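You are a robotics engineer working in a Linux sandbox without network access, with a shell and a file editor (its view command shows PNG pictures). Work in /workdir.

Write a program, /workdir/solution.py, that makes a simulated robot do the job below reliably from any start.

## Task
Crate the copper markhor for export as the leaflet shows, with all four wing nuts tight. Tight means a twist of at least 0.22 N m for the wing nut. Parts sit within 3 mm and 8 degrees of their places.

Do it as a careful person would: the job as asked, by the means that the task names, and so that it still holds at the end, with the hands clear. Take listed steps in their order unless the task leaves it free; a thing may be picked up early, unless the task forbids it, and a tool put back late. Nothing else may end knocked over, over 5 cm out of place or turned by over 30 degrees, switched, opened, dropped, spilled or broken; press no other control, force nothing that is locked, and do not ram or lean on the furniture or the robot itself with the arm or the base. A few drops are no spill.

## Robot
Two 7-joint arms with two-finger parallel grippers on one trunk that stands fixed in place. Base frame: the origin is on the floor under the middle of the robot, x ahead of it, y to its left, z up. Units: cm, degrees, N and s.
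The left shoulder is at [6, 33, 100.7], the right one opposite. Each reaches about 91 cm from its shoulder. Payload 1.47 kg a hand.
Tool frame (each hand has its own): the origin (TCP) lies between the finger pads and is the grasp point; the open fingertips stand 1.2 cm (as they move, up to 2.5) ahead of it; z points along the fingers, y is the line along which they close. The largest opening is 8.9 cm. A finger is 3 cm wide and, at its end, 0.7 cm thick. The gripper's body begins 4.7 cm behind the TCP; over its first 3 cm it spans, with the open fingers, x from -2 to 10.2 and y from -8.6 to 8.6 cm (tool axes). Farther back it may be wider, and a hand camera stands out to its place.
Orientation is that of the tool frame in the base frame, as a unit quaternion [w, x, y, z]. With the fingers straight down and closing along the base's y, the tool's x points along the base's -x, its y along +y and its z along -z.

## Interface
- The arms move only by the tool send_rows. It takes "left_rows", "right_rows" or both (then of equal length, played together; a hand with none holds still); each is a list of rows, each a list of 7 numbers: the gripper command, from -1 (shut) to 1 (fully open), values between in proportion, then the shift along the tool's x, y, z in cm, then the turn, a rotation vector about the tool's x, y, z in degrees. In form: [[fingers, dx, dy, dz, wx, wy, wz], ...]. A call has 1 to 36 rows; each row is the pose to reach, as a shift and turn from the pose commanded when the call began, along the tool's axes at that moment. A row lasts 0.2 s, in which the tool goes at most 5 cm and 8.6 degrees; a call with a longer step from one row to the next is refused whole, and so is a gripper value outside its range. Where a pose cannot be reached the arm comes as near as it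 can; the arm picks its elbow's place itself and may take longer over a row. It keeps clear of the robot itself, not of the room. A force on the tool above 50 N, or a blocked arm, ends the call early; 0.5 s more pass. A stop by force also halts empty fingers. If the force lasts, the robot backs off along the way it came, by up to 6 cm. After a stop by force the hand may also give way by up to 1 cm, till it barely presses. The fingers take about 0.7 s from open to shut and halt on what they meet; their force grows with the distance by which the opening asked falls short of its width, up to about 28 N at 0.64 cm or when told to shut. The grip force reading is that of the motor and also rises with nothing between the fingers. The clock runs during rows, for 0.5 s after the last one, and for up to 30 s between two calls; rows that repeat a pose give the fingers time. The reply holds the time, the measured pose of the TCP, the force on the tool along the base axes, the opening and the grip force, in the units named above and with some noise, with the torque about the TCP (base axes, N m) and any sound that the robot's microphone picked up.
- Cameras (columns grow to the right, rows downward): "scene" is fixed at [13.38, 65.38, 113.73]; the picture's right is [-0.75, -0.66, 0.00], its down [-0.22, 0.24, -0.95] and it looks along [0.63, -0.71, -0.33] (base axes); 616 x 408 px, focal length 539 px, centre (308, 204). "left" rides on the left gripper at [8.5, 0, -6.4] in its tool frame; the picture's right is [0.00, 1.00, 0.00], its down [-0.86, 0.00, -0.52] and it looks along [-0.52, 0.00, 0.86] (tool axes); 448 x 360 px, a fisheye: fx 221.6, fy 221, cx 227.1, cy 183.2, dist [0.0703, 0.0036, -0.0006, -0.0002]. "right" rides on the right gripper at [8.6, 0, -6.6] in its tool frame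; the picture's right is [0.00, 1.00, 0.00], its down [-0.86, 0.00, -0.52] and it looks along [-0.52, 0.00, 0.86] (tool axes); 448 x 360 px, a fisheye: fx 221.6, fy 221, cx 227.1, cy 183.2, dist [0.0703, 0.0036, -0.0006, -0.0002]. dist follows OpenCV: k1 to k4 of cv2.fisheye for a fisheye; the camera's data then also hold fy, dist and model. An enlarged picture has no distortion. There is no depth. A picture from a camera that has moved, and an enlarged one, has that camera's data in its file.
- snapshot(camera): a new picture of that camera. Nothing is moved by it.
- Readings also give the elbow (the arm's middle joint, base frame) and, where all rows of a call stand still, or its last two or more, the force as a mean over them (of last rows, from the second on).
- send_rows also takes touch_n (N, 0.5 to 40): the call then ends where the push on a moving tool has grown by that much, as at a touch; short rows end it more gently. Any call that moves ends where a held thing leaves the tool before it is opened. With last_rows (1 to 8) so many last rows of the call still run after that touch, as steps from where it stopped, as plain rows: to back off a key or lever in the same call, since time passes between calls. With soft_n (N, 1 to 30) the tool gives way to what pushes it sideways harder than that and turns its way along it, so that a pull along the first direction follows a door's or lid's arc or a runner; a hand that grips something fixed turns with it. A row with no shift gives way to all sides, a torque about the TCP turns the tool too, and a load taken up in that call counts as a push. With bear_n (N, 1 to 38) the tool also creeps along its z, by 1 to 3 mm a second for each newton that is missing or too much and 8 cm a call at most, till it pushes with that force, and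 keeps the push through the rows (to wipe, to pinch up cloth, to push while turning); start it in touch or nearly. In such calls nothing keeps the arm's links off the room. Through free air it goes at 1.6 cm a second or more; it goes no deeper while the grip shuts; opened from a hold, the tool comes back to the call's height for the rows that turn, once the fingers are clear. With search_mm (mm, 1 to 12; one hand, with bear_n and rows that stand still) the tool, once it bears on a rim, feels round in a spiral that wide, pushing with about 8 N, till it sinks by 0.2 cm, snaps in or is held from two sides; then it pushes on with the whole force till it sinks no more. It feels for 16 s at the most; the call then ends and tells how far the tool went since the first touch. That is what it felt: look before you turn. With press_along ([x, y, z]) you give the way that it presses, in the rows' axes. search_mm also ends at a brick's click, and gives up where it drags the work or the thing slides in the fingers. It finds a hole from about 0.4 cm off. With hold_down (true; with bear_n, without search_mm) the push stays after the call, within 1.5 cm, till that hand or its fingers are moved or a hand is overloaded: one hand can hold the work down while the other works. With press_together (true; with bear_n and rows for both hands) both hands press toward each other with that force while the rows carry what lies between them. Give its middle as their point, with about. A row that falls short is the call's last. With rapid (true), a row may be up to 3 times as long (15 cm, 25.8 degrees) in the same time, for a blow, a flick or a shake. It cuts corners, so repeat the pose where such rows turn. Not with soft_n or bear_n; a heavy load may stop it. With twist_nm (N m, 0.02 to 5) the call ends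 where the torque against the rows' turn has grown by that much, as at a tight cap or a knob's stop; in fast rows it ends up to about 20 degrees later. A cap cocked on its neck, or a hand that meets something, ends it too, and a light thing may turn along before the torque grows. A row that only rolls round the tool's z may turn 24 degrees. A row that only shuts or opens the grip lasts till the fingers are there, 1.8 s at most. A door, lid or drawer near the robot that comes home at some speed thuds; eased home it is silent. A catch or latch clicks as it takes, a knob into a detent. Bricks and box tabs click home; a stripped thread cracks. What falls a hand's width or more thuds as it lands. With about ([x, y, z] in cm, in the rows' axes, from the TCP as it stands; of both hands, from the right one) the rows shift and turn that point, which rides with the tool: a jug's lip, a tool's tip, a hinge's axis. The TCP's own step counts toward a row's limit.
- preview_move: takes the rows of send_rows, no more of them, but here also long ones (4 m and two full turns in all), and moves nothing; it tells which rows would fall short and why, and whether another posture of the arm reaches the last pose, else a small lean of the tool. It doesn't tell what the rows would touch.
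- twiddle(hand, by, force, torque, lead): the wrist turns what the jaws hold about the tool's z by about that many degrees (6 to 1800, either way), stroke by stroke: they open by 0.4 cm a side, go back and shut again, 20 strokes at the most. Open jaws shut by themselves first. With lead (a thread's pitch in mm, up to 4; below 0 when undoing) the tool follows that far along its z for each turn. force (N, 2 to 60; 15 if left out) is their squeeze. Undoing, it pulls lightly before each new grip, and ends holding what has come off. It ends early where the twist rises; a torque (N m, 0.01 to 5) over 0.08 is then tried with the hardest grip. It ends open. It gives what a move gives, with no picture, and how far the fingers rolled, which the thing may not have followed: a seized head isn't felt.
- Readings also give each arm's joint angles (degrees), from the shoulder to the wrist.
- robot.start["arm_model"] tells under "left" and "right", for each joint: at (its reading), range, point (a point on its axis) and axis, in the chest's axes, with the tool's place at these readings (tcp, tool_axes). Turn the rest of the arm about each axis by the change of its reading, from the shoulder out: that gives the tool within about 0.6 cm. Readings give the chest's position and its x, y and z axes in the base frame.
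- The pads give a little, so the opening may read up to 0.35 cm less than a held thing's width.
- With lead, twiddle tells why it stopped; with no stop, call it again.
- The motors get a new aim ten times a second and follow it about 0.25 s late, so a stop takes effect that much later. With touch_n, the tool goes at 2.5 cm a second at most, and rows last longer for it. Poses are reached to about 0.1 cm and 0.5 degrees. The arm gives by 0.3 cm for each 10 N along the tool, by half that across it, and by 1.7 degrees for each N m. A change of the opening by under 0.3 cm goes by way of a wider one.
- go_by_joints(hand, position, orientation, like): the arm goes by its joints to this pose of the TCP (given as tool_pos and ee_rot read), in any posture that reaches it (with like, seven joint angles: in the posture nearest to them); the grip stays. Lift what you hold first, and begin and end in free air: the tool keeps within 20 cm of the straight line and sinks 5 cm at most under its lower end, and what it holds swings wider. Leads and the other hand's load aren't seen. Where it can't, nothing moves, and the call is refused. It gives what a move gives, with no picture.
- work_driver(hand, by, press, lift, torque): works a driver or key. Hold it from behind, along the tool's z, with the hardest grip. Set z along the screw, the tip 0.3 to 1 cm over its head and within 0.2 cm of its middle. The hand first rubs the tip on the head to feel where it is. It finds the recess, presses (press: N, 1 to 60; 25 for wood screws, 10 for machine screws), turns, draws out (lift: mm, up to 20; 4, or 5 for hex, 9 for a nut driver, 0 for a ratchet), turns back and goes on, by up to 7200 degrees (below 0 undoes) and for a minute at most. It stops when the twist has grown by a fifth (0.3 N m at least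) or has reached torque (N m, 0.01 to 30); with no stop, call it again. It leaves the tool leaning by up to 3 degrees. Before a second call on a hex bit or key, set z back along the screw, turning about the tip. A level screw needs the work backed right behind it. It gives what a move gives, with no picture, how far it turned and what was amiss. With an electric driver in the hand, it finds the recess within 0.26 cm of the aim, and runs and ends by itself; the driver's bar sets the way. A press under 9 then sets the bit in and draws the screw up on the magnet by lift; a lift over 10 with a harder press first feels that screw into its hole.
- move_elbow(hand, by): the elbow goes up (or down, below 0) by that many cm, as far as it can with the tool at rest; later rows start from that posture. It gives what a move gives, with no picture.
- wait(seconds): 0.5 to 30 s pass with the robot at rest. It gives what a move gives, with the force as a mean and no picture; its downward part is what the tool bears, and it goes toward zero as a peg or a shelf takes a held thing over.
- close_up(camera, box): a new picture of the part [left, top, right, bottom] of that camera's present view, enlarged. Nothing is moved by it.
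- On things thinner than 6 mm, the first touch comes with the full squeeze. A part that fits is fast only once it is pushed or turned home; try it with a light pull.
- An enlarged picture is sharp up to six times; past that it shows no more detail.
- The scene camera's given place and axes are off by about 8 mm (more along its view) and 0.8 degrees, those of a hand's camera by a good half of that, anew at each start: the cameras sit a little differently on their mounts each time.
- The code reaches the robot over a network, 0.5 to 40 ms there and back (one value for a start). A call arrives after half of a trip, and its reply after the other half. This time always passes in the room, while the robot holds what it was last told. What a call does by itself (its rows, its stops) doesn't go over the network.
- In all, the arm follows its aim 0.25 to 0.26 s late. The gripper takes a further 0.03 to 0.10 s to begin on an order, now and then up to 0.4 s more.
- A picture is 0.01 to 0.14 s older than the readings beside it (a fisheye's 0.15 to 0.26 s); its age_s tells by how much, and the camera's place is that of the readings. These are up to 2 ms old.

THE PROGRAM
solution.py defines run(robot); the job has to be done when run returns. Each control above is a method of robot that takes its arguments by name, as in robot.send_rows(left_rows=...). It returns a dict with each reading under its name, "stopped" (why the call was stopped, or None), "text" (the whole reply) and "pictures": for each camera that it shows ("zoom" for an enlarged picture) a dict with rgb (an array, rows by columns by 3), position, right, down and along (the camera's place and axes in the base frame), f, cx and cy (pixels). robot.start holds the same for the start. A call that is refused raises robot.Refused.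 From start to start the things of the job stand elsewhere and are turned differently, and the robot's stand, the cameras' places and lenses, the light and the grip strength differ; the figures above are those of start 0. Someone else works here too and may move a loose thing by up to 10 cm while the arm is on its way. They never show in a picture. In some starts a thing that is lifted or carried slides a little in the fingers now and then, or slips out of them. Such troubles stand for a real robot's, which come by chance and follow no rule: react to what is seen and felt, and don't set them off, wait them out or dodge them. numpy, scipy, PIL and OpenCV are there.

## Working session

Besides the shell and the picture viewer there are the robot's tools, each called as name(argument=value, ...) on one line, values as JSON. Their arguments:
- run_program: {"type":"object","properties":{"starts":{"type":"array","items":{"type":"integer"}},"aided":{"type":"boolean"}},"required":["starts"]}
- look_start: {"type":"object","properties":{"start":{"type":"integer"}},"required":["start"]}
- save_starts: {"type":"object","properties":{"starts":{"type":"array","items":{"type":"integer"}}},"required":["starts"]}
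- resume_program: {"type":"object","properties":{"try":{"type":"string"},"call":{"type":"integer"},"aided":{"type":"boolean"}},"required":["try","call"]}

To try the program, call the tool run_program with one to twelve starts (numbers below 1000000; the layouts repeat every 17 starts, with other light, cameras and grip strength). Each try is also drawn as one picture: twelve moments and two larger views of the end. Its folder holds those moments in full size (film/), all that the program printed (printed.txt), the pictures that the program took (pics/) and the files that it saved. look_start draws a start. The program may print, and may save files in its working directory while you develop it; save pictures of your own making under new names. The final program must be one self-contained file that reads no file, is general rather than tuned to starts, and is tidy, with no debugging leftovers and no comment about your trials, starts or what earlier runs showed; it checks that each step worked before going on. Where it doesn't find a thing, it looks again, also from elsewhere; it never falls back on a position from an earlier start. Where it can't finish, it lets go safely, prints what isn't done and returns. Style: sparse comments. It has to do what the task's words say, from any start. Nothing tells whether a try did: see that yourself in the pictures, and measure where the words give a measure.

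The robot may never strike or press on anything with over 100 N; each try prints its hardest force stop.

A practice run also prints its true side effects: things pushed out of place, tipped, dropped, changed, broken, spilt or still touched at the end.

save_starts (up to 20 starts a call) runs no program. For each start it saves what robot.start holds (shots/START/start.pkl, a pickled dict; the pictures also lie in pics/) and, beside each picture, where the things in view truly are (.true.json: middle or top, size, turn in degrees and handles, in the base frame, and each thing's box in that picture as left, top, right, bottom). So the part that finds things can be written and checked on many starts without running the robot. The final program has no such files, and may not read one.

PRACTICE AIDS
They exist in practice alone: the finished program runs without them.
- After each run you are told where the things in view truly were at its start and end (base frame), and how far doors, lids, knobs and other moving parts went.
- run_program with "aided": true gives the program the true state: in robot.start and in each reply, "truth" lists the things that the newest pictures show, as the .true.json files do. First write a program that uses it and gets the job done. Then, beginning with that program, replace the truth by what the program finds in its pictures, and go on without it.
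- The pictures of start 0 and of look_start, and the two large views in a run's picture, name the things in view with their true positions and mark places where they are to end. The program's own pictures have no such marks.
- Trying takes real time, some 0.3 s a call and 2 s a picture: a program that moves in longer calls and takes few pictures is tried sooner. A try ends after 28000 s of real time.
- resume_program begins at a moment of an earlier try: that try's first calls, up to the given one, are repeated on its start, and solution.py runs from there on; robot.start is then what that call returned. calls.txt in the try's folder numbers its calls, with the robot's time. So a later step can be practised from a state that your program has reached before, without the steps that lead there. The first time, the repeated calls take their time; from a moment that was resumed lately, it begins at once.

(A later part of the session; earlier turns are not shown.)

```bash
cd /workdir/src && cat f_bench.py z_dev.py
```

```text
# ---------------------------------------------------------------- finding things

MARKHOR_REST = pose((0, 0, 2.0)) @ inverse(pose(turn=(5.66, 3.03, 0)))
COUNTS = {"lid": 1, "foam": 1, "markhor": 1, "post": 4, "long slat": 4, "short slat": 4, "wing nut": 4}
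LEAST_SCORE = {"pallet": 0.25, "lid": 0.3, "foam": 0.3, "markhor": 0.5, "post": 0.3, "long slat": 0.48,
               "short slat": 0.5, "wing nut": 0.27}
CLEAR_SHARE = dict.fromkeys(COUNTS, 0.7) | {"markhor": 0.47, "foam": 0.55, "lid": 0.55, "wing nut": 0.75}
CELL = {"wing nut": 0.1, "lid": 0.3, "markhor": 0.25}
STANDPOINTS = (-0.45, 0.2), (0.35, 0.2), (0, -0.45), (0, 0.7), (-0.7, -0.5), (0.6, -0.5)
FREE = 0.6, 0.6, 0.6, 8, 8, 8
TABLE_DEPTH = -27.5, 21


def level_slack(T):
    """The freedom of a thing that rests on something, in its own axes."""
    R = abs(T[:3, :3].T)
    return np.r_[R @ (0.6, 0.6, 0.05), R @ (0, 0, 5)]


def standing(kind):
    return MARKHOR_REST if kind == "markhor" else np.eye(4)


def ways_to_lie(kind):
    """Poses in which a part may end after a fall: on the table, on other things or leaning on them."""
    floors = {"foam": (0, FLOOR), "markhor": (0, FLOOR, 3.6), "post": (0, FLOOR), "lid": (0, 1.2, LID_TOP),
              "wing nut": (0, LID_TOP)}.get(kind, (0, FLOOR, FLOOR + TIER))
    fallen = {"post": [((0, 90, 0), floor) for floor in (0, 2.4, 4)] + [((0, 60, 0), 0)],
              "wing nut": [((90, 0, 0), floor) for floor in floors]}.get(kind, [])
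    if "slat" in kind:
        fallen = [((90, 0, 0), floor) for floor in (0, 0.9, 2.4, 3.7, 6.5)] + [((45, 0, 0), 0), ((89, 10, -10), 0)]
    return [lifted(standing(kind), floor) for floor in floors] + [SHAPES[kind].resting(*way) for way in fallen]


class Bench:
    """What stands where, and the looking that finds it out."""

    def __init__(self, robot):
        self.rig = Rig(robot)
        self.left, self.right = self.rig.arms["left"], self.rig.arms["right"]
        self.table = self.crate = self.home = self.bias = None
        self.loose, self.built = [], []

    def other(self, arm):
        return self.right if arm is self.left else self.left

    def nearer_arm(self, point):
        return min(self.left, self.right, key=lambda arm: norm(arm.shoulder[:2] - point[:2]))

    def things(self, but=None):
        for thing in self.built:
            thing.pose = self.crate @ thing.place
        return [t for t in (Thing("pallet", self.crate), *self.built, *self.loose) if t is not but]

    def fitted(self, kind):
        return [thing for thing in self.built if thing.kind == kind]

    def missing(self, kind):
        return COUNTS[kind] - sum(t.kind == kind for t in self.things())

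    def screens(self, near, but=None):
        return [(t.shape.boxes, t.pose) for t in self.things(but) if apart(t.pose, near) < 22]

    def aloft(self, arm, T):
        """The pose, raised so that the hand is clear of everything on the table."""
        lowest = apply(T, corners_of(hand_boxes(OPEN)))[:, 2].min()
        return arm.reachable(lifted(T, max(self.table + 17 - lowest, 0)))

    def rise(self, arm):
        high = self.aloft(arm, arm.pose)
        if high[2, 3] > arm.pose[2, 3] + 1:
            arm.travel(high)

    def park(self, arm):
        """Out of the way, with the hand's camera on the middle of the table."""
        rest = moved(pointing(125 * arm.sign, -35), arm.shoulder + [32, 0, 0])
        if apart(arm.pose, rest) > 2 and not arm.held:
            if self.table:
                self.rise(arm)
            arm.swing(rest)
            arm.jaws(OPEN)

    def fly(self, arm, goal, opening=OPEN):
        """Takes the empty hand to the pose, by way of free air."""
        self.rise(arm)
        high = self.aloft(arm, goal)
        arm.swing(high)
        arm.jaws(opening)
        if apart(high, goal) > 0.1:
            arm.travel(goal)

    def look(self, arm, point, distance, azimuth=0, tilt=31, lean=0):
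        self.park(self.other(arm))
        self.fly(arm, self.aloft(arm, arm.viewpoint(point, distance, azimuth, tilt, lean)) if self.built else
                 arm.reachable(arm.viewpoint(point, distance, azimuth, tilt, lean)))
        self.rig.rest()

    def find_pallet(self):
        """Finds the pallet and the table's height."""
        self.park(self.left)
        arm, views = self.right, []
        for x, y in (66, -12), (54, 2), (74, -28), (70, 10):
            arm.swing(moved(pointing(0, 31), (x, y, arm.shoulder[2])))
            self.rig.rest()
            views.append(arm.camera.take())
            if len(views) < 2:
                continue
            chart = Chart(views, (72, -4), (26, 30), 0.3)
            found = [next(chart.candidates("pallet", flat(z=z), 1)) for z in arm.shoulder[2] - np.arange(21, 33, 1.5)]
            score, T = max(found, key=lambda one: one[0])
            note("pallet", score, T)  #D
            if score > LEAST_SCORE["pallet"]:
                self.table, self.crate = T[2, 3], flat(*T[:3, 3], wrap(yaw_of(T), 180))
                return
        raise Trouble("the pallet was not found")

    def calibrate(self, arm):
        """Learns from the pallet how the hand's camera sits, and its colours; gives the pallet's pose."""
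        pallet, views = SHAPES["pallet"], []
        for azimuth, tilt, lean in (0, 31, 0), (0, 52, 0), (-50, 35, 0), (50, 20, -22), (-20, 45, 15), (25, 40, 0):
            self.look(arm, apply(self.crate, (0, 0, 3)), 28, arm.sign * azimuth, tilt, arm.sign * lean)
            views.append(arm.camera.take(apply(self.crate, 0.8 * pallet.corners)))
            if len(views) < 4:
                continue
            arm.camera.error, T = np.eye(4), self.crate
            for reach in 1.3, 0.4:
                T, shares = fit(pallet, T, views, (1, 1, 1, 0, 0, 2), reach, mount=(0.6, 0.6, 1, 0.6, 0.6, 0.6))
            note("calibrate", arm.side, T, shares, arm.camera.error)  #D
            if shares.mean() > 0.75:
                deck = apply(T, np.dstack([*np.mgrid[-4:5, -6:7], np.full((9, 13), FLOOR)]))
                colour = np.median(views[0].sample(views[0].pixels(deck)).reshape(-1, 3), 0)
                arm.camera.gain = arm.camera.gain * np.float32([185, 158, 98]) / colour
                return T
        raise Trouble(f"the {arm.side} camera could not be set up on the pallet")

    def overlaps(self, thing, axes=3):
        """Whether the thing would lie in a known one or, with two axes, over it."""
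        inner = apply(thing.pose, thing.shape.inner)
        gaps = np.min([other.gap(inner, axes) for other in self.things(thing)], 0)
        twin = any(t.kind == thing.kind == "wing nut" and norm(t.middle - thing.middle) < 2 for t in self.things(thing))
        return twin or np.mean(gaps < (0.2 if axes == 3 else 0.5)) > 0.3

    def possible(self, thing):
        """Whether the thing could lie so: on the table or on something, and in nothing."""
        hull = apply(thing.pose, thing.shape.hull[:, :3])
        height = (hull[:, 2] - thing.shape.hull[:, 3]).min() - self.table
        if height < -0.6 or not TABLE_DEPTH[0] < apply(inverse(self.home), thing.middle)[0] < TABLE_DEPTH[1]:
            return False
        borne = height < 1.3 or any(other.gap(hull).min() < 1 for other in self.things(thing))
        return borne and not self.overlaps(thing)

    def overview(self, arm, middle, half, standpoints, zoom=False):
        area, views = [(middle[0] + i * half[0], middle[1] + j * half[1], self.table) for i in SIGNS for j in SIGNS], []
        for dx, dy in standpoints:
            self.look(arm, (middle[0] + dx * half[0], middle[1] + arm.sign * dy * half[1], self.table), 36)
            views.append(arm.camera.take(area if zoom else None))
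        return views

    def survey(self, arm, kinds, middle, half):
        """Adds the parts of these kinds that stand in the area."""
        views = []
        for standpoints in STANDPOINTS[:3], STANDPOINTS[3:]:
            if any(self.missing(kind) for kind in kinds):
                views += self.overview(arm, middle, half, standpoints)
            for kind in filter(self.missing, kinds):
                chart = Chart(views, middle, half, CELL.get(kind, 0.15))
                for score, T in chart.candidates(kind, lifted(standing(kind), self.table), 18):
                    thing = Thing(kind, T)
                    if score > LEAST_SCORE[kind] and self.missing(kind) and not self.overlaps(thing, 2):
                        thing.pose, shares = fit(thing.shape, T, views, level_slack(T), 0.4)
                        note("found", kind, score, shares.mean(), thing.pose)  #D
                        if shares.mean() > (0.3 if kind == "wing nut" else 0.36):
                            self.loose.append(thing)

    def guesses(self, views, kind, middle, half, hints):
        """Unknown parts of the kind that the views may show, however they lie, with their worth; the best first."""
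        screens = [(thing.shape.boxes, thing.pose) for thing in self.things() if thing not in self.loose]
        chart, found = Chart(views, middle[:2], half, CELL.get(kind, 0.15), screens), []
        things = [Thing(kind, hint.pose, True) for hint in hints if hint.kind == kind]
        for rest in ways_to_lie(kind):
            likely = (Thing(kind, T, True) for score, T in chart.candidates(kind, lifted(rest, self.table), 50)
                      if score > LEAST_SCORE[kind] / 3)
            things += itertools.islice(filter(self.possible, likely), 3)
        for thing in things:
            screens = self.screens(thing.pose)
            thing.pose, shares = fit(thing.shape, thing.pose, views, FREE, 0.7, screens)
            if len(shares) > 1 and self.possible(thing):
                purity = np.mean([view.purity(thing.shape, thing.pose, screens) for view in views])
                found.append((shares.mean() * min(purity + 0.3, 1), thing))
        return sorted(found, key=lambda guess: -guess[0])

    def examine(self, arm, guess):
        """Looks closely where a part seems to be, and adds what is there."""
        middle, views = guess.middle, []
        radius = norm(np.ptp(guess.shape.bounds, axis=0)) / 2 + 1.5
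        for azimuth, tilt, lean in (0, 31, 0), (0, 58, 0), (35, 35, 22):
            self.look(arm, middle, 27, arm.bearing(middle) + arm.sign * azimuth, tilt, arm.sign * lean)
            views.append(arm.camera.take(middle + radius * np.r_[np.eye(3), -np.eye(3)]))
        for worth, thing in self.guesses(views, guess.kind, middle, (radius + 2,) * 2, [guess])[:1]:
            note("examine", thing.kind, worth, thing.middle, tilt_of(thing.pose))  #D
            [show(view, thing.kind, thing.pose, tag=str(k)) for k, view in enumerate(views[:2])]  #D
            if worth > CLEAR_SHARE[thing.kind]:
                self.loose.append(thing)

    def hunt(self, point, hints=()):
        """Looks round the point for what has moved or is missing."""
        arm, half = self.nearer_arm(point), (18, 18)
        views = self.overview(arm, point, half, STANDPOINTS[:3], zoom=True)
        for thing in [t for t in self.loose if norm(t.middle[:2] - point[:2]) < 16]:
            screens = self.screens(thing.pose, thing)
            if fit(thing.shape, thing.pose, views, level_slack(thing.pose), 0.4, screens)[1].max() < 0.5:
                note("gone", thing.kind, thing.middle)  #D
                self.loose.remove(thing)
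                hints = [*hints, thing]
        for kind in filter(self.missing, COUNTS):
            seen = []
            for worth, guess in self.guesses(views, kind, point, half, hints):
                fresh = all(norm(guess.middle - middle) > 2 for middle in seen) and not self.overlaps(guess)
                if worth > 0.3 and fresh and len(seen) < 3 + self.missing(kind) and self.missing(kind):
                    note("guess", kind, worth, guess.middle, tilt_of(guess.pose))  #D
                    seen.append(guess.middle)
                    self.examine(arm, guess)

    def check(self, arm, thing):
        """Measures a loose part from where the hand is, and so sees that it is still there."""
        self.rig.rest()
        view = arm.camera.take(apply(thing.pose, thing.shape.corners))
        screens = self.screens(thing.pose, thing)
        T, (share,) = fit(thing.shape, thing.pose, [view], level_slack(thing.pose), 0.6, screens)
        note("check", thing.kind, share, inverse(thing.pose) @ T)  #D
        show(view, thing.kind, T)  #D
        if share < 0.8 * CLEAR_SHARE[thing.kind]:
            raise Trouble(f"the {thing.kind} is not where it was")
        thing.pose = T

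    def fit_crate(self, arm, slack, before=None, bias=np.eye(4)):
        shape = SHAPES["pallet"]
        for thing in self.built:
            if thing.kind not in ("markhor", "wing nut"):
                shape = shape.joined(thing.shape, thing.place, seen=thing.kind in ("post", "lid"))
        view = arm.camera.take(apply(self.crate, shape.corners))
        view.given = bias @ view.given
        screens = [(before.shape.boxes, before.pose)] if before else []
        T, share = refit(shape, self.crate, [view], slack, 0.55, screens)
        note("crate", arm.side, share, T)  #D
        show(view, shape, T, screens)  #D
        if share < 0.42:
            raise Trouble("the crate is not where it was")
        return T

    def level(self, T):
        """The crate's pose as it stands on the table."""
        return flat(*T[:2, 3], np.clip(T[2, 3], self.table - 0.12, self.table + 0.12), yaw_of(T))

    def look_at_crate(self, arm):
        """Measures the crate from above, where it may also have moved or sit on something."""
        middle = apply(self.crate, (0, 0, 4))
        self.look(arm, middle, 28, tilt=38)
        try:
            T = self.fit_crate(arm, (0.5, 0.5, 0.3, 1, 1, 2))
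        except Trouble:
            chart = Chart(self.overview(arm, middle, (20, 20), STANDPOINTS[:3]), middle[:2], (22, 22), 0.3)
            kind, place = ("lid", flat(0, 0, LID_SEAT, 90)) if self.fitted("lid") else ("pallet", np.eye(4))
            T = next(chart.candidates(kind, lifted(place, self.table), 1))[1] @ inverse(place)
            yaw = yaw_of(self.crate)
            self.crate = flat(*T[:3, 3], yaw + wrap(yaw_of(T) - yaw, 180))
            self.look(arm, apply(self.crate, (0, 0, 4)), 28, tilt=38)
            T = self.fit_crate(arm, (0.5, 0.5, 0.3, 1, 1, 2))
        self.crate = T
        if SHAPES["pallet"].misfit(T, self.level(T))[2] < 0.35:
            self.crate = self.level(T)
            self.measure_crate(arm)

    def measure_crate(self, arm, before=None):
        self.crate = self.level(self.fit_crate(arm, (0.5, 0.5, 0.1, 0, 0, 2), before))

    def watch(self, arm, before=None):
        """Measures the crate from both hands, and so how their cameras differ."""
        self.measure_crate(arm, before)
        self.bias = self.crate @ inverse(self.fit_crate(self.other(arm), (0.5,) * 6, before))

    def both_views(self, arm, thing, close):
        """Pictures of a part at the crate from both hands. From close by, only the parked one sees the crate whole."""
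        self.rig.rest()
        if close:
            self.crate = self.fit_crate(self.other(arm), (0.5, 0.5, 0, 0, 0, 2), thing, self.bias)
        else:
            self.watch(arm, thing)
        views = [hand.camera.take(apply(thing.pose, thing.shape.corners)) for hand in (arm, self.other(arm))]
        views[1].given = self.bias @ views[1].given
        return views

    def tie(self, views, rod, before):
        """Makes the crate and the second view agree with where the first one sees the rod."""
        screens = [(before.shape.boxes, before.pose)]
        (own, a), (other, b) = (refit(ROD, rod, [view], (0.3, 0.3, 0, 0, 0, 0), 0.6, screens) for view in views)
        note("rod", a, b, (own - rod)[:3, 3], (other - rod)[:3, 3])  #D
        [show(view, ROD, T, screens, "rod") for view, T in zip(views, (own, other))]  #D
        if min(a, b) > 0.45 and max(apart(own, rod), apart(other, rod)) < 0.8:
            self.crate = moved(self.crate, (own - rod)[:3, 3])
            views[1].given = moved(views[1].given, (own - other)[:3, 3])

    def sight(self, thing, views, slack, others=()):
        """Measures a part at the crate."""
        screens, clear = self.screens(thing.pose, thing), CLEAR_SHARE[thing.kind]
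        T, share = refit(thing.shape, thing.pose, views, slack, clear, screens, others)
        note("sight", thing.kind, share, inverse(thing.pose) @ T)  #D
        [show(view, thing.kind, T, screens) for view in views]  #D
        if share < 0.7 * clear:
            raise Trouble(f"the {thing.kind} is not seen where it should be")
        thing.pose = T


# DEV
import pickle, time as _time, os
_SHOTS=[]; _T0=_time.time(); _N=[0]
def _fmt(a):
    if isinstance(a,np.ndarray) and a.shape==(4,4): return '<%.2f %.2f %.2f|%.1f %.1f %.1f>'%(*a[:3,3],*turn_of(a))
    if isinstance(a,np.ndarray): return '['+' '.join('%.2f'%v for v in a.ravel())+']'
    if isinstance(a,(float,np.floating)): return '%.2f'%a
    return str(a)[:150]
def note(*a):
    with open('notes.txt','a') as f: print(_N[0],*map(_fmt,a),file=f)
def show(view,kind,T,screens=(),tag=''):
    im=np.clip(view.image*view.camera.gain,0,255).astype(np.uint8); S=SHAPES[kind] if isinstance(kind,str) else kind; kind=kind if isinstance(kind,str) else 'crate'
    X=apply(T,S.outline(apply(inverse(T),view.eye))[0]); X=X[view.shows(X,screens)]
    for u in view.pixels(X): cv2.circle(im,tuple(int(v) for v in np.round(u*16)),11,(255,0,255),-1,cv2.LINE_AA,4)
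    os.makedirs('show',exist_ok=True); cv2.imwrite('show/%04d_%s_%s.jpg'%(_N[0],kind.replace(' ',''),view.camera.name[0]+tag),im[...,::-1])
_take=Camera.take
def _take2(self,points=None):
    v=_take(self,points); os.makedirs('views',exist_ok=True)
    pickle.dump(dict(P=_LAST[0],name=self.name,error=self.error,gain=self.gain,screens=v.screens,given=v.given),open('views/%04d.pkl'%_N[0],'wb')); return v
Camera.take=_take2
_LAST=[None]
class _Proxy:
    def __init__(s,r,start): s.r=r; s.start=start; s.Refused=r.Refused
    def __getattr__(s,name):
        def f(**k):
            r=getattr(s.r,name)(**k); _N[0]+=1
            if r.get('pictures'): _LAST[0]=list(r['pictures'].values())[0]
            if r.get('truth'): s.truth=r['truth']
            if 'out of reach' in r['text']: note('  ~ out of reach')
            if (r.get('stopped') and 'by as much as was asked' not in r['stopped']) or 'sound' in r['text'].lower() or 'heard' in r['text'].lower(): note('  ~',(r.get('stopped') or '').split(';')[0][11:],[l for l in r['text'].split('\n') if 'sound' in l.lower() or 'heard' in l.lower()])
            with open('texts.txt','a') as g: print(_N[0],name,{a:b for a,b in k.items() if 'rows' not in a},r['text'].replace('\n',' | '),file=g)
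            return r
        return f
def save_state(job):
    th=lambda t:(t.kind,t.pose,t.strayed,t.place)
    pickle.dump(dict(table=job.table,crate=job.crate,home=job.home,bias=job.bias,spots=job.spots,loose=[th(t) for t in job.loose],built=[th(t) for t in job.built],fixtures=[th(t) for t in job.fixtures],cams={k:(a.camera.error,a.camera.gain,a.offset) for k,a in job.rig.arms.items()},reading={k:v for k,v in job.rig.reading.items() if k!='pictures'}),open('state_%d.pkl'%_N[0],'wb'))
    note('== %d built; real %.0f s, clock %.0f'%(len(job.built),_time.time()-_T0,job.rig.reading['clock']))
def make_job(robot):
    pickle.dump(robot.start,open('start.pkl','wb')); _DROP['rng']=np.random.default_rng(seed_of(robot)); return Job(_Proxy(robot,robot.start))
def dev(f):
    import traceback
    try: f()
    except Exception as t:
        note('FAILED',type(t).__name__,t); print('FAILED',t); open('trace.txt','w').write(traceback.format_exc())
_DROP={'in':None,'want':{},'p':1.0,'rows':22}
_send=Arm.send
def _send2(self,rows,**o):
    if _DROP['in'] is not None and _DROP.get('arm') is self:
        if self.grip>-1 or o or not self.held: _DROP['want'][_DROP['kind']]+=1; _DROP['in']=None
        elif _DROP['in']<len(rows) and (self.pose@pose(rows[min(_DROP['in']+3,len(rows)-1)][1:4]))[0,3]<55: _DROP['want'][_DROP['kind']]+=1; _DROP['in']=None
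        elif _DROP['in']<len(rows):
            k=_DROP['in']; _DROP['in']=None; g=float(np.clip(2*(self.width+0.7)/OPEN-1,-1,1))
            rows=[list(r) for r in rows[:k+4]]
            for r in rows[k:]: r[0]=g
            thing,self.held=self.held,None
            self.rig.call('send_rows',**{f'{self.side}_rows':rows}); self.rig.call('send_rows',**{f'{self.side}_rows':[[g]+[0]*6]*2}); self.grip=g
            thing.pose=self.load; note('FORCED DROP',thing.kind,thing.pose); raise Trouble(f"forced drop of the {thing.kind}")
        else: _DROP['in']-=len(rows)
    return _send(self,rows,**o)
Arm.send=_send2
_grasp=Handler.grasp
def _grasp2(self,plan):
    _grasp(self,plan); k=plan.thing.kind
    if _DROP['want'].get(k,0)>0 and not plan.thing.strayed and _DROP['rng'].random()<(1 if COUNTS[k]==1 else _DROP['p']):
        _DROP['want'][k]-=1; _DROP.update(arm=plan.arm,kind=k); _DROP['in']=int(_DROP['rng'].integers(_DROP.get('from',2),_DROP['rows']))
Handler.grasp=_grasp2
def seed_of(robot): return int(robot.start['pictures']['scene']['rgb'].sum())
```

```bash
cd /workdir/src && cat c_vision.py d_find.py
```

```text
# ---------------------------------------------------------------- pictures

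class View:
    """One picture. The camera's mounting error is kept apart, as it is learnt later."""

    def __init__(self, picture, camera, screens):
        self.camera, self.screens = camera, screens
        self.image = cv2.GaussianBlur(picture["rgb"].astype(np.float32), (0, 0), 0.8)
        self.given = camera_pose(picture)
        self.focal = np.array([picture["f"], picture.get("fy", picture["f"])])
        self.centre = np.array([picture["cx"], picture["cy"]]) - 0.5
        self.dist = picture.get("dist")

    @property
    def pose(self):
        return self.given @ self.camera.error

    @property
    def eye(self):
        return self.pose[:3, 3]

    def pixels(self, points, place=None):
        C = apply(inverse(self.pose if place is None else place), points)
        if self.dist is None:
            return C[..., :2] / np.maximum(C[..., 2:], 1e-3) * self.focal + self.centre
        angle = np.arctan2(norm(C[..., :2]), C[..., 2])
        bent = angle * np.polyval([*self.dist[::-1], 1], angle ** 2)
        return unit(C[..., :2]) * bent[..., None] * self.focal + self.centre

    def shows(self, points, screens=(), border=4):
        uv = self.pixels(points)
        seen = ((uv > border) & (uv < np.array(self.image.shape[1::-1]) - 1 - border)).all(1)
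        for boxes, T in [*self.screens, *screens]:
            back = inverse(T)
            seen[seen] = ~hidden(apply(back, points[seen]), apply(back, self.eye), boxes)
        return seen

    def sample(self, uv):
        uv = uv.astype(np.float32)
        rgb = cv2.remap(self.image, uv[..., 0], uv[..., 1], cv2.INTER_LINEAR, borderMode=cv2.BORDER_REPLICATE)
        return rgb * self.camera.gain

    def purity(self, shape, T, screens):
        """How much of the shape's inside has its colour."""
        points = apply(T, shape.inner)
        points = points[self.shows(points, screens)]
        return shape.colour(self.sample(self.pixels(points)[None])).mean() if len(points) else 0.5

    def match(self, shape, T, reach, screens):
        """Pairs the visible outline with the nearest clear colour steps across it."""
        local, ways = shape.outline(apply(inverse(T), self.eye))
        points = apply(T, local)
        uv = self.pixels(points)
        ways = (self.pixels(apply(T, local + 0.01 * ways)) - uv) / 0.01
        scale = self.focal[0] / norm(points - self.eye)
        keep = self.shows(points, screens) & (norm(ways) > 0.3 * scale)
        if keep.sum() < 3:
            return None
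        local, uv, ways, scale = local[keep], uv[keep], unit(ways[keep]), scale[keep]
        normal = ways[:, ::-1] * [-1, 1]
        span = max(reach * np.median(scale), 2)
        steps = np.arange(-int(span) - 3, int(span) + 4)
        across = uv[:, None] + steps[:, None] * normal[:, None]
        profile = sum(self.sample(across + k * ways[:, None]) for k in (-2, 0, 2)) / 3
        if shape.colour is copper:
            profile = 100 * copper(profile)
            slope = np.maximum(profile[:, 2:] - profile[:, :-2], 0) / 2
        else:
            slope = norm(profile[:, 2:] - profile[:, :-2]) / 2
        a, b, c = slope[:, :-2], slope[:, 1:-1], slope[:, 2:]
        offset = steps[2:-2] + 0.5 * (a - c) / np.minimum(a - 2 * b + c, -1e-6)
        peak = np.where((b >= a) & (b > c) & (abs(offset) < span), b, 0)
        expected = 0
        if reach > 0.2:
            expected, span = best_shift(b / (b + 12), uv, normal, span)[:, None], max(span / 4, 2)
        peak *= abs(offset - expected) < span
        best = np.arange(len(uv)), np.argmax(np.sqrt(peak) * np.exp(-((offset - expected) / span) ** 2), 1)
        weight = np.where(peak[best] > 2, np.minimum(peak[best] / 10, 1), 0)
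        return local, uv + normal * np.where(weight > 0, offset[best], 0)[:, None], normal, scale, weight


def best_shift(strength, uv, normal, span):
    """The slide, turn and growth in the picture that lays most of the outline on edges, as offsets across it."""
    arm = uv - uv.mean(0)
    arm /= norm(arm).max()
    modes = np.c_[normal, (arm[:, ::-1] * [-1, 1] * normal).sum(1), (arm * normal).sum(1)]
    slides, turns = np.linspace(-span, span, 2 * min(int(span), 9) + 1), np.linspace(-0.6, 0.6, 7) * span
    motions = np.stack(np.meshgrid(slides, slides, turns, turns), -1).reshape(-1, 4).astype(np.float32)
    strength = cv2.blur(strength, (int(span / 8) | 1, 1))
    middle = strength.shape[1] // 2
    some = np.arange(0, len(uv), len(uv) // 150 + 1)
    index = np.clip((motions @ modes[some].T.astype(np.float32) + (middle + 0.5)).astype(np.int32), 0, 2 * middle)
    votes = strength[some, index].mean(1) * (1 - 0.05 * (norm(motions) / span) ** 2)
    return modes @ motions[votes.argmax()]


def camera_pose(picture):
    U, _, V = np.linalg.svd(np.array([picture[k] for k in ("right", "down", "along")], float).T)
    T = pose(picture["position"])
    T[:3, :3] = U @ V
    return T


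def fit(shape, T, views, slack, reach=0.5, screens=(), mount=(0,) * 6):
    """Lays the shape's edges on the pictures, from T on, within the slack (its own axes).

    Gives the pose and, for each picture that shows enough, the share of the outline that was found.
    With mount, the slack of the camera's place, the camera's error is put right as well.
    """
    slack = np.r_[slack, mount].astype(float)
    free = np.flatnonzero(slack > 0.01)
    x = np.zeros(12)
    camera = views[0].camera
    error = camera.error
    for span in [reach, *(r for r in (0.6, 0.3) if r < reach), 0.16, 0.12, 0.1]:
        pairs = [(v, v.match(shape, T @ pose(x[:3], x[3:6]), span, screens)) for v in views]
        pairs = [(v, m) for v, m in pairs if m]
        weight = np.concatenate([m[4] for _, m in pairs] + [[]])
        if np.count_nonzero(weight) < 10:
            camera.error = error
            return T, np.zeros(1)

        def misses(x):
            camera.error = error @ pose(x[6:9], x[9:])
            now = T @ pose(x[:3], x[3:6])
            return np.concatenate([((v.pixels(apply(now, local)) - uv) * normal).sum(1) / scale
                                   for v, (local, uv, normal, scale, _) in pairs])

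        start = misses(x)
        J = np.stack([(misses(x + 1e-3 * np.eye(12)[i]) - start) / 1e-3 for i in free], 1)
        step = np.zeros(len(free))
        for k in range(12):
            miss = start + J @ step
            spread = max(2.2 * np.median(abs(miss[weight > 0])), 0.025, 2 * span * 0.6 ** k)
            w = weight / (1 + (miss / spread) ** 2) ** 2 / 0.1 ** 2
            step = -np.linalg.solve(J.T @ (J * w[:, None]) + np.diag(slack[free] ** -2),
                                    J.T @ (w * start) + x[free] / slack[free] ** 2)
        x[free] += step
        miss = misses(x)
    close = np.maximum(0.07, 0.7 / np.concatenate([m[3] for _, m in pairs]))
    counts = [len(m[0]) for _, m in pairs]
    hits = np.split((abs(miss) < close) & (weight > 0), np.cumsum(counts)[:-1])
    return T @ pose(x[:3], x[3:6]), np.array([h.mean() for h in hits if len(h) > max(counts) / 5])


def refit(shape, T, views, slack, enough, screens=(), others=()):
    """Fits from T, and while too little is found from other poses; gives the best, and its share."""
    dice = np.random.default_rng(0)
    jolts = (dice.normal(0, slack) * min(k / 2, 2) for k in range(8))
    best, shares = fit(shape, T, views, slack, 0.6, screens)
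    note("   shares", shares)  #D
    share = np.sqrt(shares.min() * shares.max())
    for start in [*others, *(T @ pose(jolt[:3], jolt[3:]) for jolt in jolts)]:
        if share > enough:
            break
        start, _ = fit(shape, start, views, 2 * np.array(slack), 1.3, screens)
        found, shares = fit(shape, start, views, slack, 0.4, screens)
        if np.sqrt(shares.min() * shares.max()) > share + 0.05:
            best, share = found, np.sqrt(shares.min() * shares.max())
    return best, share


class Chart:
    """Several views laid flat on level planes, where edges at that height coincide."""

    def __init__(self, views, middle, half, cell=0.15, screens=()):
        self.views, self.cell, self.layers = views, cell, {}
        self.screens = [(boxes + [[-0.3, 0.3], [-0.3, 0.3], [0, 0]], T) for boxes, T in screens]
        axes = [np.arange(m - h, m + h, cell) for m, h in zip(middle, half)]
        self.grid = np.stack(np.meshgrid(*axes, indexing="ij"), -1)

    def layer(self, z):
        """Edge strength in twelve directions, and each view's colours and coverage."""
        if z not in self.layers:
            size = self.grid.shape[1::-1]
            coarse = np.insert(cv2.resize(self.grid, None, fx=0.25, fy=0.25), 2, z, axis=2)
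            edges, colours, seen = 0, [], []
            for view in self.views:
                shown = view.shows(coarse.reshape(-1, 3), self.screens).reshape(coarse.shape[:2])
                seen.append(cv2.resize(shown.astype(np.float32), size))
                colours.append(view.sample(cv2.resize(view.pixels(coarse), size)))
                gx, gy = (cv2.Sobel(np.log(colours[-1] + 25), -1, k, 1 - k) / 8 / self.cell for k in (0, 1))
                xx, xy, yy = (gx * gx).sum(2), (gx * gy).sum(2), (gy * gy).sum(2)
                a = np.radians(np.arange(0, 180, 15, dtype=np.float32))[:, None, None]
                power = np.sin(a) ** 2 * xx - np.sin(2 * a) * xy + np.cos(a) ** 2 * yy
                edges = edges + seen[-1] * np.maximum(2 * power - xx - yy, 0) / (xx + yy + 0.6)
            self.layers[z] = edges / np.maximum(sum(seen), 1.3), colours, seen
        return self.layers[z]

    def colour(self, z, test):
        _, colours, seen = self.layer(z)
        return sum(test(c) * s for c, s in zip(colours, seen)) / np.maximum(sum(seen), 1)

    def gather(self, image, points):
        """For each cell, the sum of the image over these points around it."""
        steps = np.round(points / self.cell).astype(int)
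        border = abs(steps).max()
        wide, (rows, columns) = np.pad(image, border), image.shape
        return sum(wide[i:i + rows, j:j + columns] for i, j in steps + border)

    def scores(self, kind, rest, yaws):
        """For each yaw, a map of how well the kind's upper edges and colour fit there."""
        shape = SHAPES[kind]
        eye = apply(inverse(rest), rest[:3, 3] + [0, 0, 99])
        if shape.colour is copper:
            body, rim = shape.balls[abs(shape.balls[:, 2]) < 1.2, :3], 1.25 * shape.outline(eye)[0]
            red = self.colour(rest[2, 3], copper)
            for yaw in yaws:
                yield sum(weight * self.gather(red, apply(flat(yaw=yaw) @ rest, points)[:, :2]) / len(points)
                          for weight, points in ((1, body), (-0.3, rim)))
            return
        edges = shape.edges[~hidden(shape.edges[:, :3] + shape.edges[:, 6:], eye, shape.boxes)]
        points, ways, out = apply(rest, edges[:, :3]), edges[:, 3:6] @ rest[:3, :3].T, edges[:, 6:] @ rest[:3, :3].T
        top = (out[:, 2] > -0.001) & (abs(ways[:, 2]) < 0.5) & (points[:, 2] < rest[2, 3] + 9)
        points, ways, out = points[top], ways[top], out[top]
        levels = np.round(points[:, 2] * 4) / 4
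        main = levels == max(set(levels), key=list(levels).count)
        colour = self.colour(levels[main][0], shape.colour)
        for yaw in yaws:
            turned, inner = (apply(flat(yaw=yaw), p)[:, :2] for p in (points, (points - 12 * out)[main]))
            bins = np.round((np.degrees(np.arctan2(ways[:, 1], ways[:, 0])) + yaw) / 15).astype(int) % 12
            score = sum(self.gather(self.layer(z)[0][b], turned[(levels == z) & (bins == b)])
                        for z, b in set(zip(levels, bins)))
            yield score / len(points) * self.gather(colour, inner) / len(inner)

    def candidates(self, kind, rest, count):
        """The likeliest poses of the kind, with their scores: the rest pose, turned about the upright and shifted."""
        shape = SHAPES[kind]
        extent = abs(apply(rest, shape.corners)[:, :2]).max(0)
        period = next(yaw for yaw in (90, 180, 360) for turn in shape.turns
                      if np.allclose(flat(yaw=yaw) @ rest, rest @ turn, atol=0.05))
        yaws = np.linspace(0, period, int(period / min(170 * self.cell / norm(extent), 15)), endpoint=False)
        best, turn = np.zeros(self.grid.shape[:2], np.float32), np.zeros(self.grid.shape[:2])
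        for yaw, score in zip(yaws, self.scores(kind, rest, yaws)):
            turn[score > best] = yaw
            best = np.maximum(best, score)
        for _ in range(count):
            cell = np.unravel_index(best.argmax(), best.shape)
            T = flat(*self.grid[cell], 0, turn[cell])
            yield float(best[cell]), T @ rest
            near = abs((self.grid - self.grid[cell]) @ T[:2, :2]) < np.maximum(extent, 0.9)
            best[near.all(2)] = 0
```

```bash
cd /workdir/runs && ls | tail -12; grep -n -E "felt |down |sight wing|rod " 031_start10/notes.txt | grep -v "lid felt" | tail -60
```

```text
027_start3
027_start4
027_start5
027_start6
028_start1
028_start4
029_start1
029_start4
030_start7
030_start8
031_start10
031_start9
32:88 down <0.07 0.04 0.60|-0.1 -0.1 0.4> [0.60 -0.30 -0.30]
39:100 down <-0.05 0.00 0.14|0.1 -0.0 0.3> [0.70 -0.70 0.20]
57:126 down <-0.02 -0.01 0.05|-0.0 -0.1 0.4> [0.50 -0.40 -0.50]
97:196 down <-0.01 0.06 0.10|0.1 -0.1 0.3> [-0.40 0.00 0.90]
115:228 down <0.06 0.05 0.11|0.1 -0.1 0.3> [-0.50 0.20 1.30]
156:307 down <0.05 -0.02 8.05|0.0 0.2 -0.1> [0.50 -0.90 1.40]
158:308 felt [0.30 -0.05 -1.77] [0.10 0.30 0.40]
159:309 down <0.23 0.04 5.95|1.1 1.0 0.2> [0.20 -1.20 -2.70]
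161:310 felt [-0.07 -0.01 -0.67] [0.00 0.60 0.00]
162:311 down <0.24 0.08 5.16|1.4 0.4 0.2> [0.30 0.20 -1.80]
164:312 felt [0.02 0.03 -0.52] [-1.20 1.00 0.40]
171:323 down <0.03 -0.01 0.08|0.0 0.0 -0.1> [-1.30 -0.40 1.00]
189:351 down <0.07 0.14 0.05|-0.0 0.3 -0.3> [-0.20 -0.70 0.40]
236:433 down <0.08 0.11 0.01|0.0 0.1 -0.0> [0.10 -0.70 0.90]
260:466 down <0.02 -0.06 0.13|-0.1 0.1 0.0> [-0.70 -0.20 0.60]
298:553 down <0.05 0.08 0.05|0.4 -0.4 0.2> [0.20 0.60 0.40]
335:638 down <-0.00 0.04 0.13|-0.2 0.1 -0.1> [0.30 0.20 1.50]
359:674 down <0.12 -0.12 -0.10|-0.1 0.1 0.2> [0.00 1.00 0.40]
436:1028 down <-0.09 -0.03 0.07|0.3 0.1 0.0> [-0.90 -0.30 1.20]
460:1062 down <-0.11 0.01 0.03|0.2 0.4 0.0> [0.60 0.00 1.60]
484:1094 down <0.14 -0.07 0.23|0.1 -0.0 0.0> [0.10 0.30 1.40]
508:1130 down <0.03 -0.01 0.11|-0.0 -0.5 -0.3> [-0.20 -0.60 -1.40]
518:1146 down <0.06 -0.04 1.99|-0.3 0.0 0.1> [-0.20 0.40 -0.90]
520:1147 felt [0.12 -0.38 -1.99] [-0.50 0.40 -0.10]
521:1148 down <-0.26 -0.16 0.02|-0.1 1.3 0.1> [0.90 -0.30 0.10]
567:1225 rod 1.00 0.73 [-0.04 -0.06 0.00] [-0.14 0.15 0.00]
569:1225 sight wing nut 0.93 <0.01 0.02 -0.05|-0.0 0.1 0.2>
570:1231 down <-0.07 -0.08 0.59|-0.0 0.2 0.1> [0.00 0.50 -0.10]
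572:1232 felt [-0.69 -0.65 -0.56] [0.10 0.90 0.80]
573:1233 down <-0.05 0.79 0.02|-0.5 0.1 -0.4> [0.60 2.70 1.10]
574:1234 felt [-0.49 -0.88 -0.08] [2.90 3.00 3.10]
579:1242 rod 0.56 0.77 [-0.42 -0.28 0.00] [-0.15 0.16 0.00]
581:1242 sight wing nut 0.75 <0.33 0.17 0.11|-0.1 -0.1 2.7>
582:1245 down <-0.01 0.01 0.66|0.0 0.2 0.1> [0.30 -0.50 -0.60]
584:1246 felt [-0.01 -0.01 -0.62] [0.30 1.60 0.30]
585:1247 down <-0.00 0.01 0.04|-0.1 -0.0 0.1> [0.00 0.00 0.90]
589:1251 sight wing nut 0.87 <-0.15 0.01 -0.00|-0.1 0.0 -4.6>
594:1257 sight wing nut 0.86 <-0.09 0.08 0.13|-0.5 -0.3 -6.2>
631:1323 rod 0.98 0.84 [0.05 0.03 0.00] [0.13 -0.06 0.00]
633:1323 sight wing nut 0.97 <-0.07 0.07 -0.14|-0.0 0.6 0.2>
634:1325 down <0.04 -0.02 0.62|0.1 0.0 0.0> [-0.20 1.00 -0.50]
636:1326 felt [-0.22 0.05 -0.59] [-0.10 2.80 0.10]
637:1327 down <0.15 0.01 0.01|-0.4 -0.0 0.0> [1.50 2.50 -0.60]
641:1331 sight wing nut 0.91 <0.10 0.06 0.05|0.0 0.3 0.1>
646:1337 sight wing nut 0.93 <-0.21 -0.05 0.06|-0.5 0.6 -0.6>
664:1362 rod 0.98 0.90 [-0.01 -0.01 0.00] [0.02 -0.03 0.00]
666:1362 sight wing nut 0.94 <0.23 0.08 0.20|-0.1 0.4 -0.4>
667:1368 down <0.02 -0.05 0.09|-0.1 -0.1 0.0> [0.30 1.00 0.30]
671:1372 sight wing nut 0.95 <-0.04 0.05 0.02|-0.0 0.4 -0.3>
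676:1378 sight wing nut 0.91 <0.10 0.01 0.14|-0.2 -0.5 -0.5>
694:1402 rod 0.93 0.72 [0.07 -0.09 0.00] [0.02 0.04 0.00]
696:1402 sight wing nut 0.96 <0.08 0.06 0.20|-0.0 0.1 -0.3>
697:1408 down <0.09 -0.07 0.58|0.2 0.2 -0.1> [-0.40 -0.20 0.50]
699:1409 felt [0.12 -0.35 -0.62] [-0.80 1.10 -0.50]
700:1410 down <-0.21 0.06 -0.05|0.5 -0.8 -0.2> [0.80 0.60 -0.30]
704:1414 sight wing nut 0.91 <0.01 0.06 0.03|-0.0 0.1 -0.2>
709:1420 sight wing nut 0.95 <-0.26 0.04 0.00|0.0 -0.4 -0.0>
```

```bash
cd /workdir/runs && for d in 02[4-9]_start* 03*_start*; do echo "== $d"; grep -B1 -A1 -E "^[0-9]+ felt " $d/notes.txt | grep -E "felt|down" | cut -c1-110; done 2>/dev/null | head -120
```

```text
== 024_start1
212 down [0.09 -0.09 9.41] [-0.70 -0.20 -0.50]
213 felt [0.01 0.04 -7.96] [0.20 0.70 -0.20]
215 down [0.01 0.01 0.12] [0.50 0.00 0.60]
278 down [-0.13 0.00 8.13] [0.90 -1.20 0.90]
279 felt [-0.01 -0.07 -5.94] [-0.20 0.40 -0.40]
281 down [-0.06 0.04 0.11] [0.10 0.00 2.00]
314 down [0.07 -0.09 2.01] [0.40 -0.10 -2.00]
315 felt [-0.21 0.10 -0.11] [-1.60 -0.10 0.90]
== 024_start6
320 felt [-0.05 -0.19 -0.62] [0.30 -0.50 1.30]
== 025_start0
== 025_start1
== 025_start2
== 025_start4
== 025_start5
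== 025_start6
== 026_start0
232 down [0.01 -0.08 8.03] [0.30 0.60 0.00]
233 felt [0.09 0.01 -4.85] [0.10 -0.30 -0.10]
234 down [0.06 -0.02 0.04] [-0.70 0.40 0.70]
325 felt [0.23 0.25 -0.02] [0.80 -2.40 0.00]
473 felt [-0.60 -0.82 -1.82] [-1.20 1.10 1.80]
474 down [-0.58 -0.59 0.20] [0.10 1.00 1.00]
589 down [0.09 0.09 1.47] [0.20 0.30 -0.10]
590 felt [-0.39 0.34 -0.03] [-3.00 -2.20 2.20]
600 down [-0.06 0.04 1.42] [0.40 0.00 0.50]
601 felt [-0.02 0.15 0.00] [1.50 2.40 1.40]
613 felt [-0.13 0.12 -2.09] [0.40 0.00 -0.30]
614 down [-0.09 0.09 0.01] [0.50 1.30 0.50]
646 felt [-0.03 -0.24 -0.62] [0.90 0.40 0.70]
1054 felt [-0.19 -0.05 -0.70] [0.40 -1.10 0.50]
== 026_start1
177 down [0.07 0.05 8.09] [-1.70 0.00 1.90]
178 felt [-0.08 -0.16 -5.91] [-0.30 -1.20 -0.70]
179 down [-0.06 -0.04 0.09] [0.80 0.10 1.10]
== 026_start2
328 down [0.00 -0.09 0.71] [-0.40 0.20 1.00]
329 felt [-0.25 0.08 -0.01] [2.30 0.00 1.80]
484 felt [0.21 -0.15 -0.82] [-0.20 1.00 0.50]
485 down [0.15 -0.08 -0.12] [2.40 -1.20 2.80]
746 felt [0.08 -0.02 -0.62] [1.50 2.60 -0.70]
== 026_start4
448 felt [-0.46 -0.46 -2.60] [-0.10 -0.10 0.90]
449 down [-0.02 -0.12 -0.45] [-2.20 -1.40 0.10]
484 felt [0.07 0.04 -1.69] [-0.40 0.50 0.10]
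485 down [0.09 0.04 -0.16] [0.00 0.50 4.60]
== 026_start5
273 down [-0.07 -0.03 7.99] [-0.30 0.00 0.40]
274 felt [0.18 0.09 -5.79] [0.30 -0.20 0.60]
275 down [-0.10 -0.02 -0.04] [-0.40 0.90 0.30]
454 felt [-0.05 0.05 -2.27] [0.40 0.30 0.20]
455 down [-0.07 -0.27 0.48] [0.60 -1.50 0.20]
553 felt [-0.16 -0.12 -0.43] [-0.40 3.20 0.30]
554 down [-0.01 -0.07 1.60] [0.80 2.10 -0.90]
555 felt [-0.29 0.14 0.00] [-0.40 1.30 0.30]
565 down [-0.07 0.02 2.55] [0.20 1.40 1.80]
566 felt [0.06 -0.07 -0.35] [0.90 -0.10 1.90]
567 down [0.03 0.02 2.17] [0.50 -1.30 -1.40]
568 felt [-0.06 -0.13 -0.94] [-0.30 0.90 -2.20]
570 down [-0.04 0.06 0.43] [0.20 -0.10 -0.60]
781 felt [0.22 0.12 0.02] [0.30 0.50 1.10]
943 felt [-0.07 -0.18 0.10] [1.20 0.70 2.90]
== 027_start0
== 027_start3
== 027_start4
== 027_start5
== 027_start6
== 028_start1
1059 felt [-0.25 0.14 -0.60] [0.00 0.10 -1.20]
1060 down <0.18 0.06 0.17|-0.0 -1.4 0.2> [0.80 -0.60 1.50]
1101 felt [-0.10 -0.59 -0.51] [1.30 -0.10 1.50]
1102 down <-0.32 0.47 0.03|-0.1 0.2 -0.6> [0.40 -0.20 0.30]
1361 felt [0.15 -0.11 -0.66] [0.70 -0.50 0.50]
1362 down <-0.07 -0.01 -0.13|-0.1 0.2 0.2> [0.80 -0.10 1.40]
== 028_start4
792 felt [-0.05 0.16 -0.58] [-0.40 -1.10 0.00]
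793 down <0.16 -0.04 0.12|-0.1 0.1 0.3> [-0.20 -0.30 0.80]
850 felt [0.02 -0.18 -0.61] [0.20 0.50 -0.90]
851 down <-0.15 -0.06 0.02|-0.4 -0.2 -0.3> [0.20 -0.40 -0.20]
998 felt [0.23 -0.18 -0.64] [-0.50 0.50 0.90]
999 down <-0.27 -0.15 -0.11|-0.4 -0.2 -0.0> [-0.30 -0.10 0.30]
== 029_start1
288 down <-0.07 -0.00 7.96|-0.0 0.3 0.0> [0.10 0.30 0.50]
289 felt [0.04 0.01 -5.13] [0.10 0.30 -0.10]
290 down <0.15 0.01 -0.05|0.1 0.0 0.0> [-0.50 0.10 0.30]
691 felt [0.14 -0.30 -0.66] [0.90 -0.30 0.50]
692 down <-0.27 0.10 -0.01|0.2 0.2 0.0> [0.20 0.10 1.30]
== 029_start4
== 030_start7
== 030_start8
864 felt [-0.05 -0.20 -0.63] [0.00 0.10 -0.40]
865 down <-0.15 0.19 -0.18|0.0 -0.1 0.0> [0.30 0.70 0.20]
901 felt [-0.05 0.01 -0.46] [-0.30 -0.10 0.50]
902 down <0.09 0.02 -0.06|-0.1 0.2 -0.4> [-0.50 0.30 0.70]
== 031_start10
308 felt [0.30 -0.05 -1.77] [0.10 0.30 0.40]
309 down <0.23 0.04 5.95|1.1 1.0 0.2> [0.20 -1.20 -2.70]
310 felt [-0.07 -0.01 -0.67] [0.00 0.60 0.00]
311 down <0.24 0.08 5.16|1.4 0.4 0.2> [0.30 0.20 -1.80]
312 felt [0.02 0.03 -0.52] [-1.20 1.00 0.40]
1147 felt [0.12 -0.38 -1.99] [-0.50 0.40 -0.10]
1148 down <-0.26 -0.16 0.02|-0.1 1.3 0.1> [0.90 -0.30 0.10]
1232 felt [-0.69 -0.65 -0.56] [0.10 0.90 0.80]
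1233 down <-0.05 0.79 0.02|-0.5 0.1 -0.4> [0.60 2.70 1.10]
1234 felt [-0.49 -0.88 -0.08] [2.90 3.00 3.10]
1246 felt [-0.01 -0.01 -0.62] [0.30 1.60 0.30]
1247 down <-0.00 0.01 0.04|-0.1 -0.0 0.1> [0.00 0.00 0.90]
1326 felt [-0.22 0.05 -0.59] [-0.10 2.80 0.10]
1327 down <0.15 0.01 0.01|-0.4 -0.0 0.0> [1.50 2.50 -0.60]
1409 felt [0.12 -0.35 -0.62] [-0.80 1.10 -0.50]
1410 down <-0.21 0.06 -0.05|0.5 -0.8 -0.2> [0.80 0.60 -0.30]
== 031_start9
1901 felt [0.06 -0.13 -0.51] [0.00 -1.20 1.70]
1902 down <-0.14 -0.01 -0.11|-0.5 0.1 0.1> [2.00 -0.40 0.00]
```

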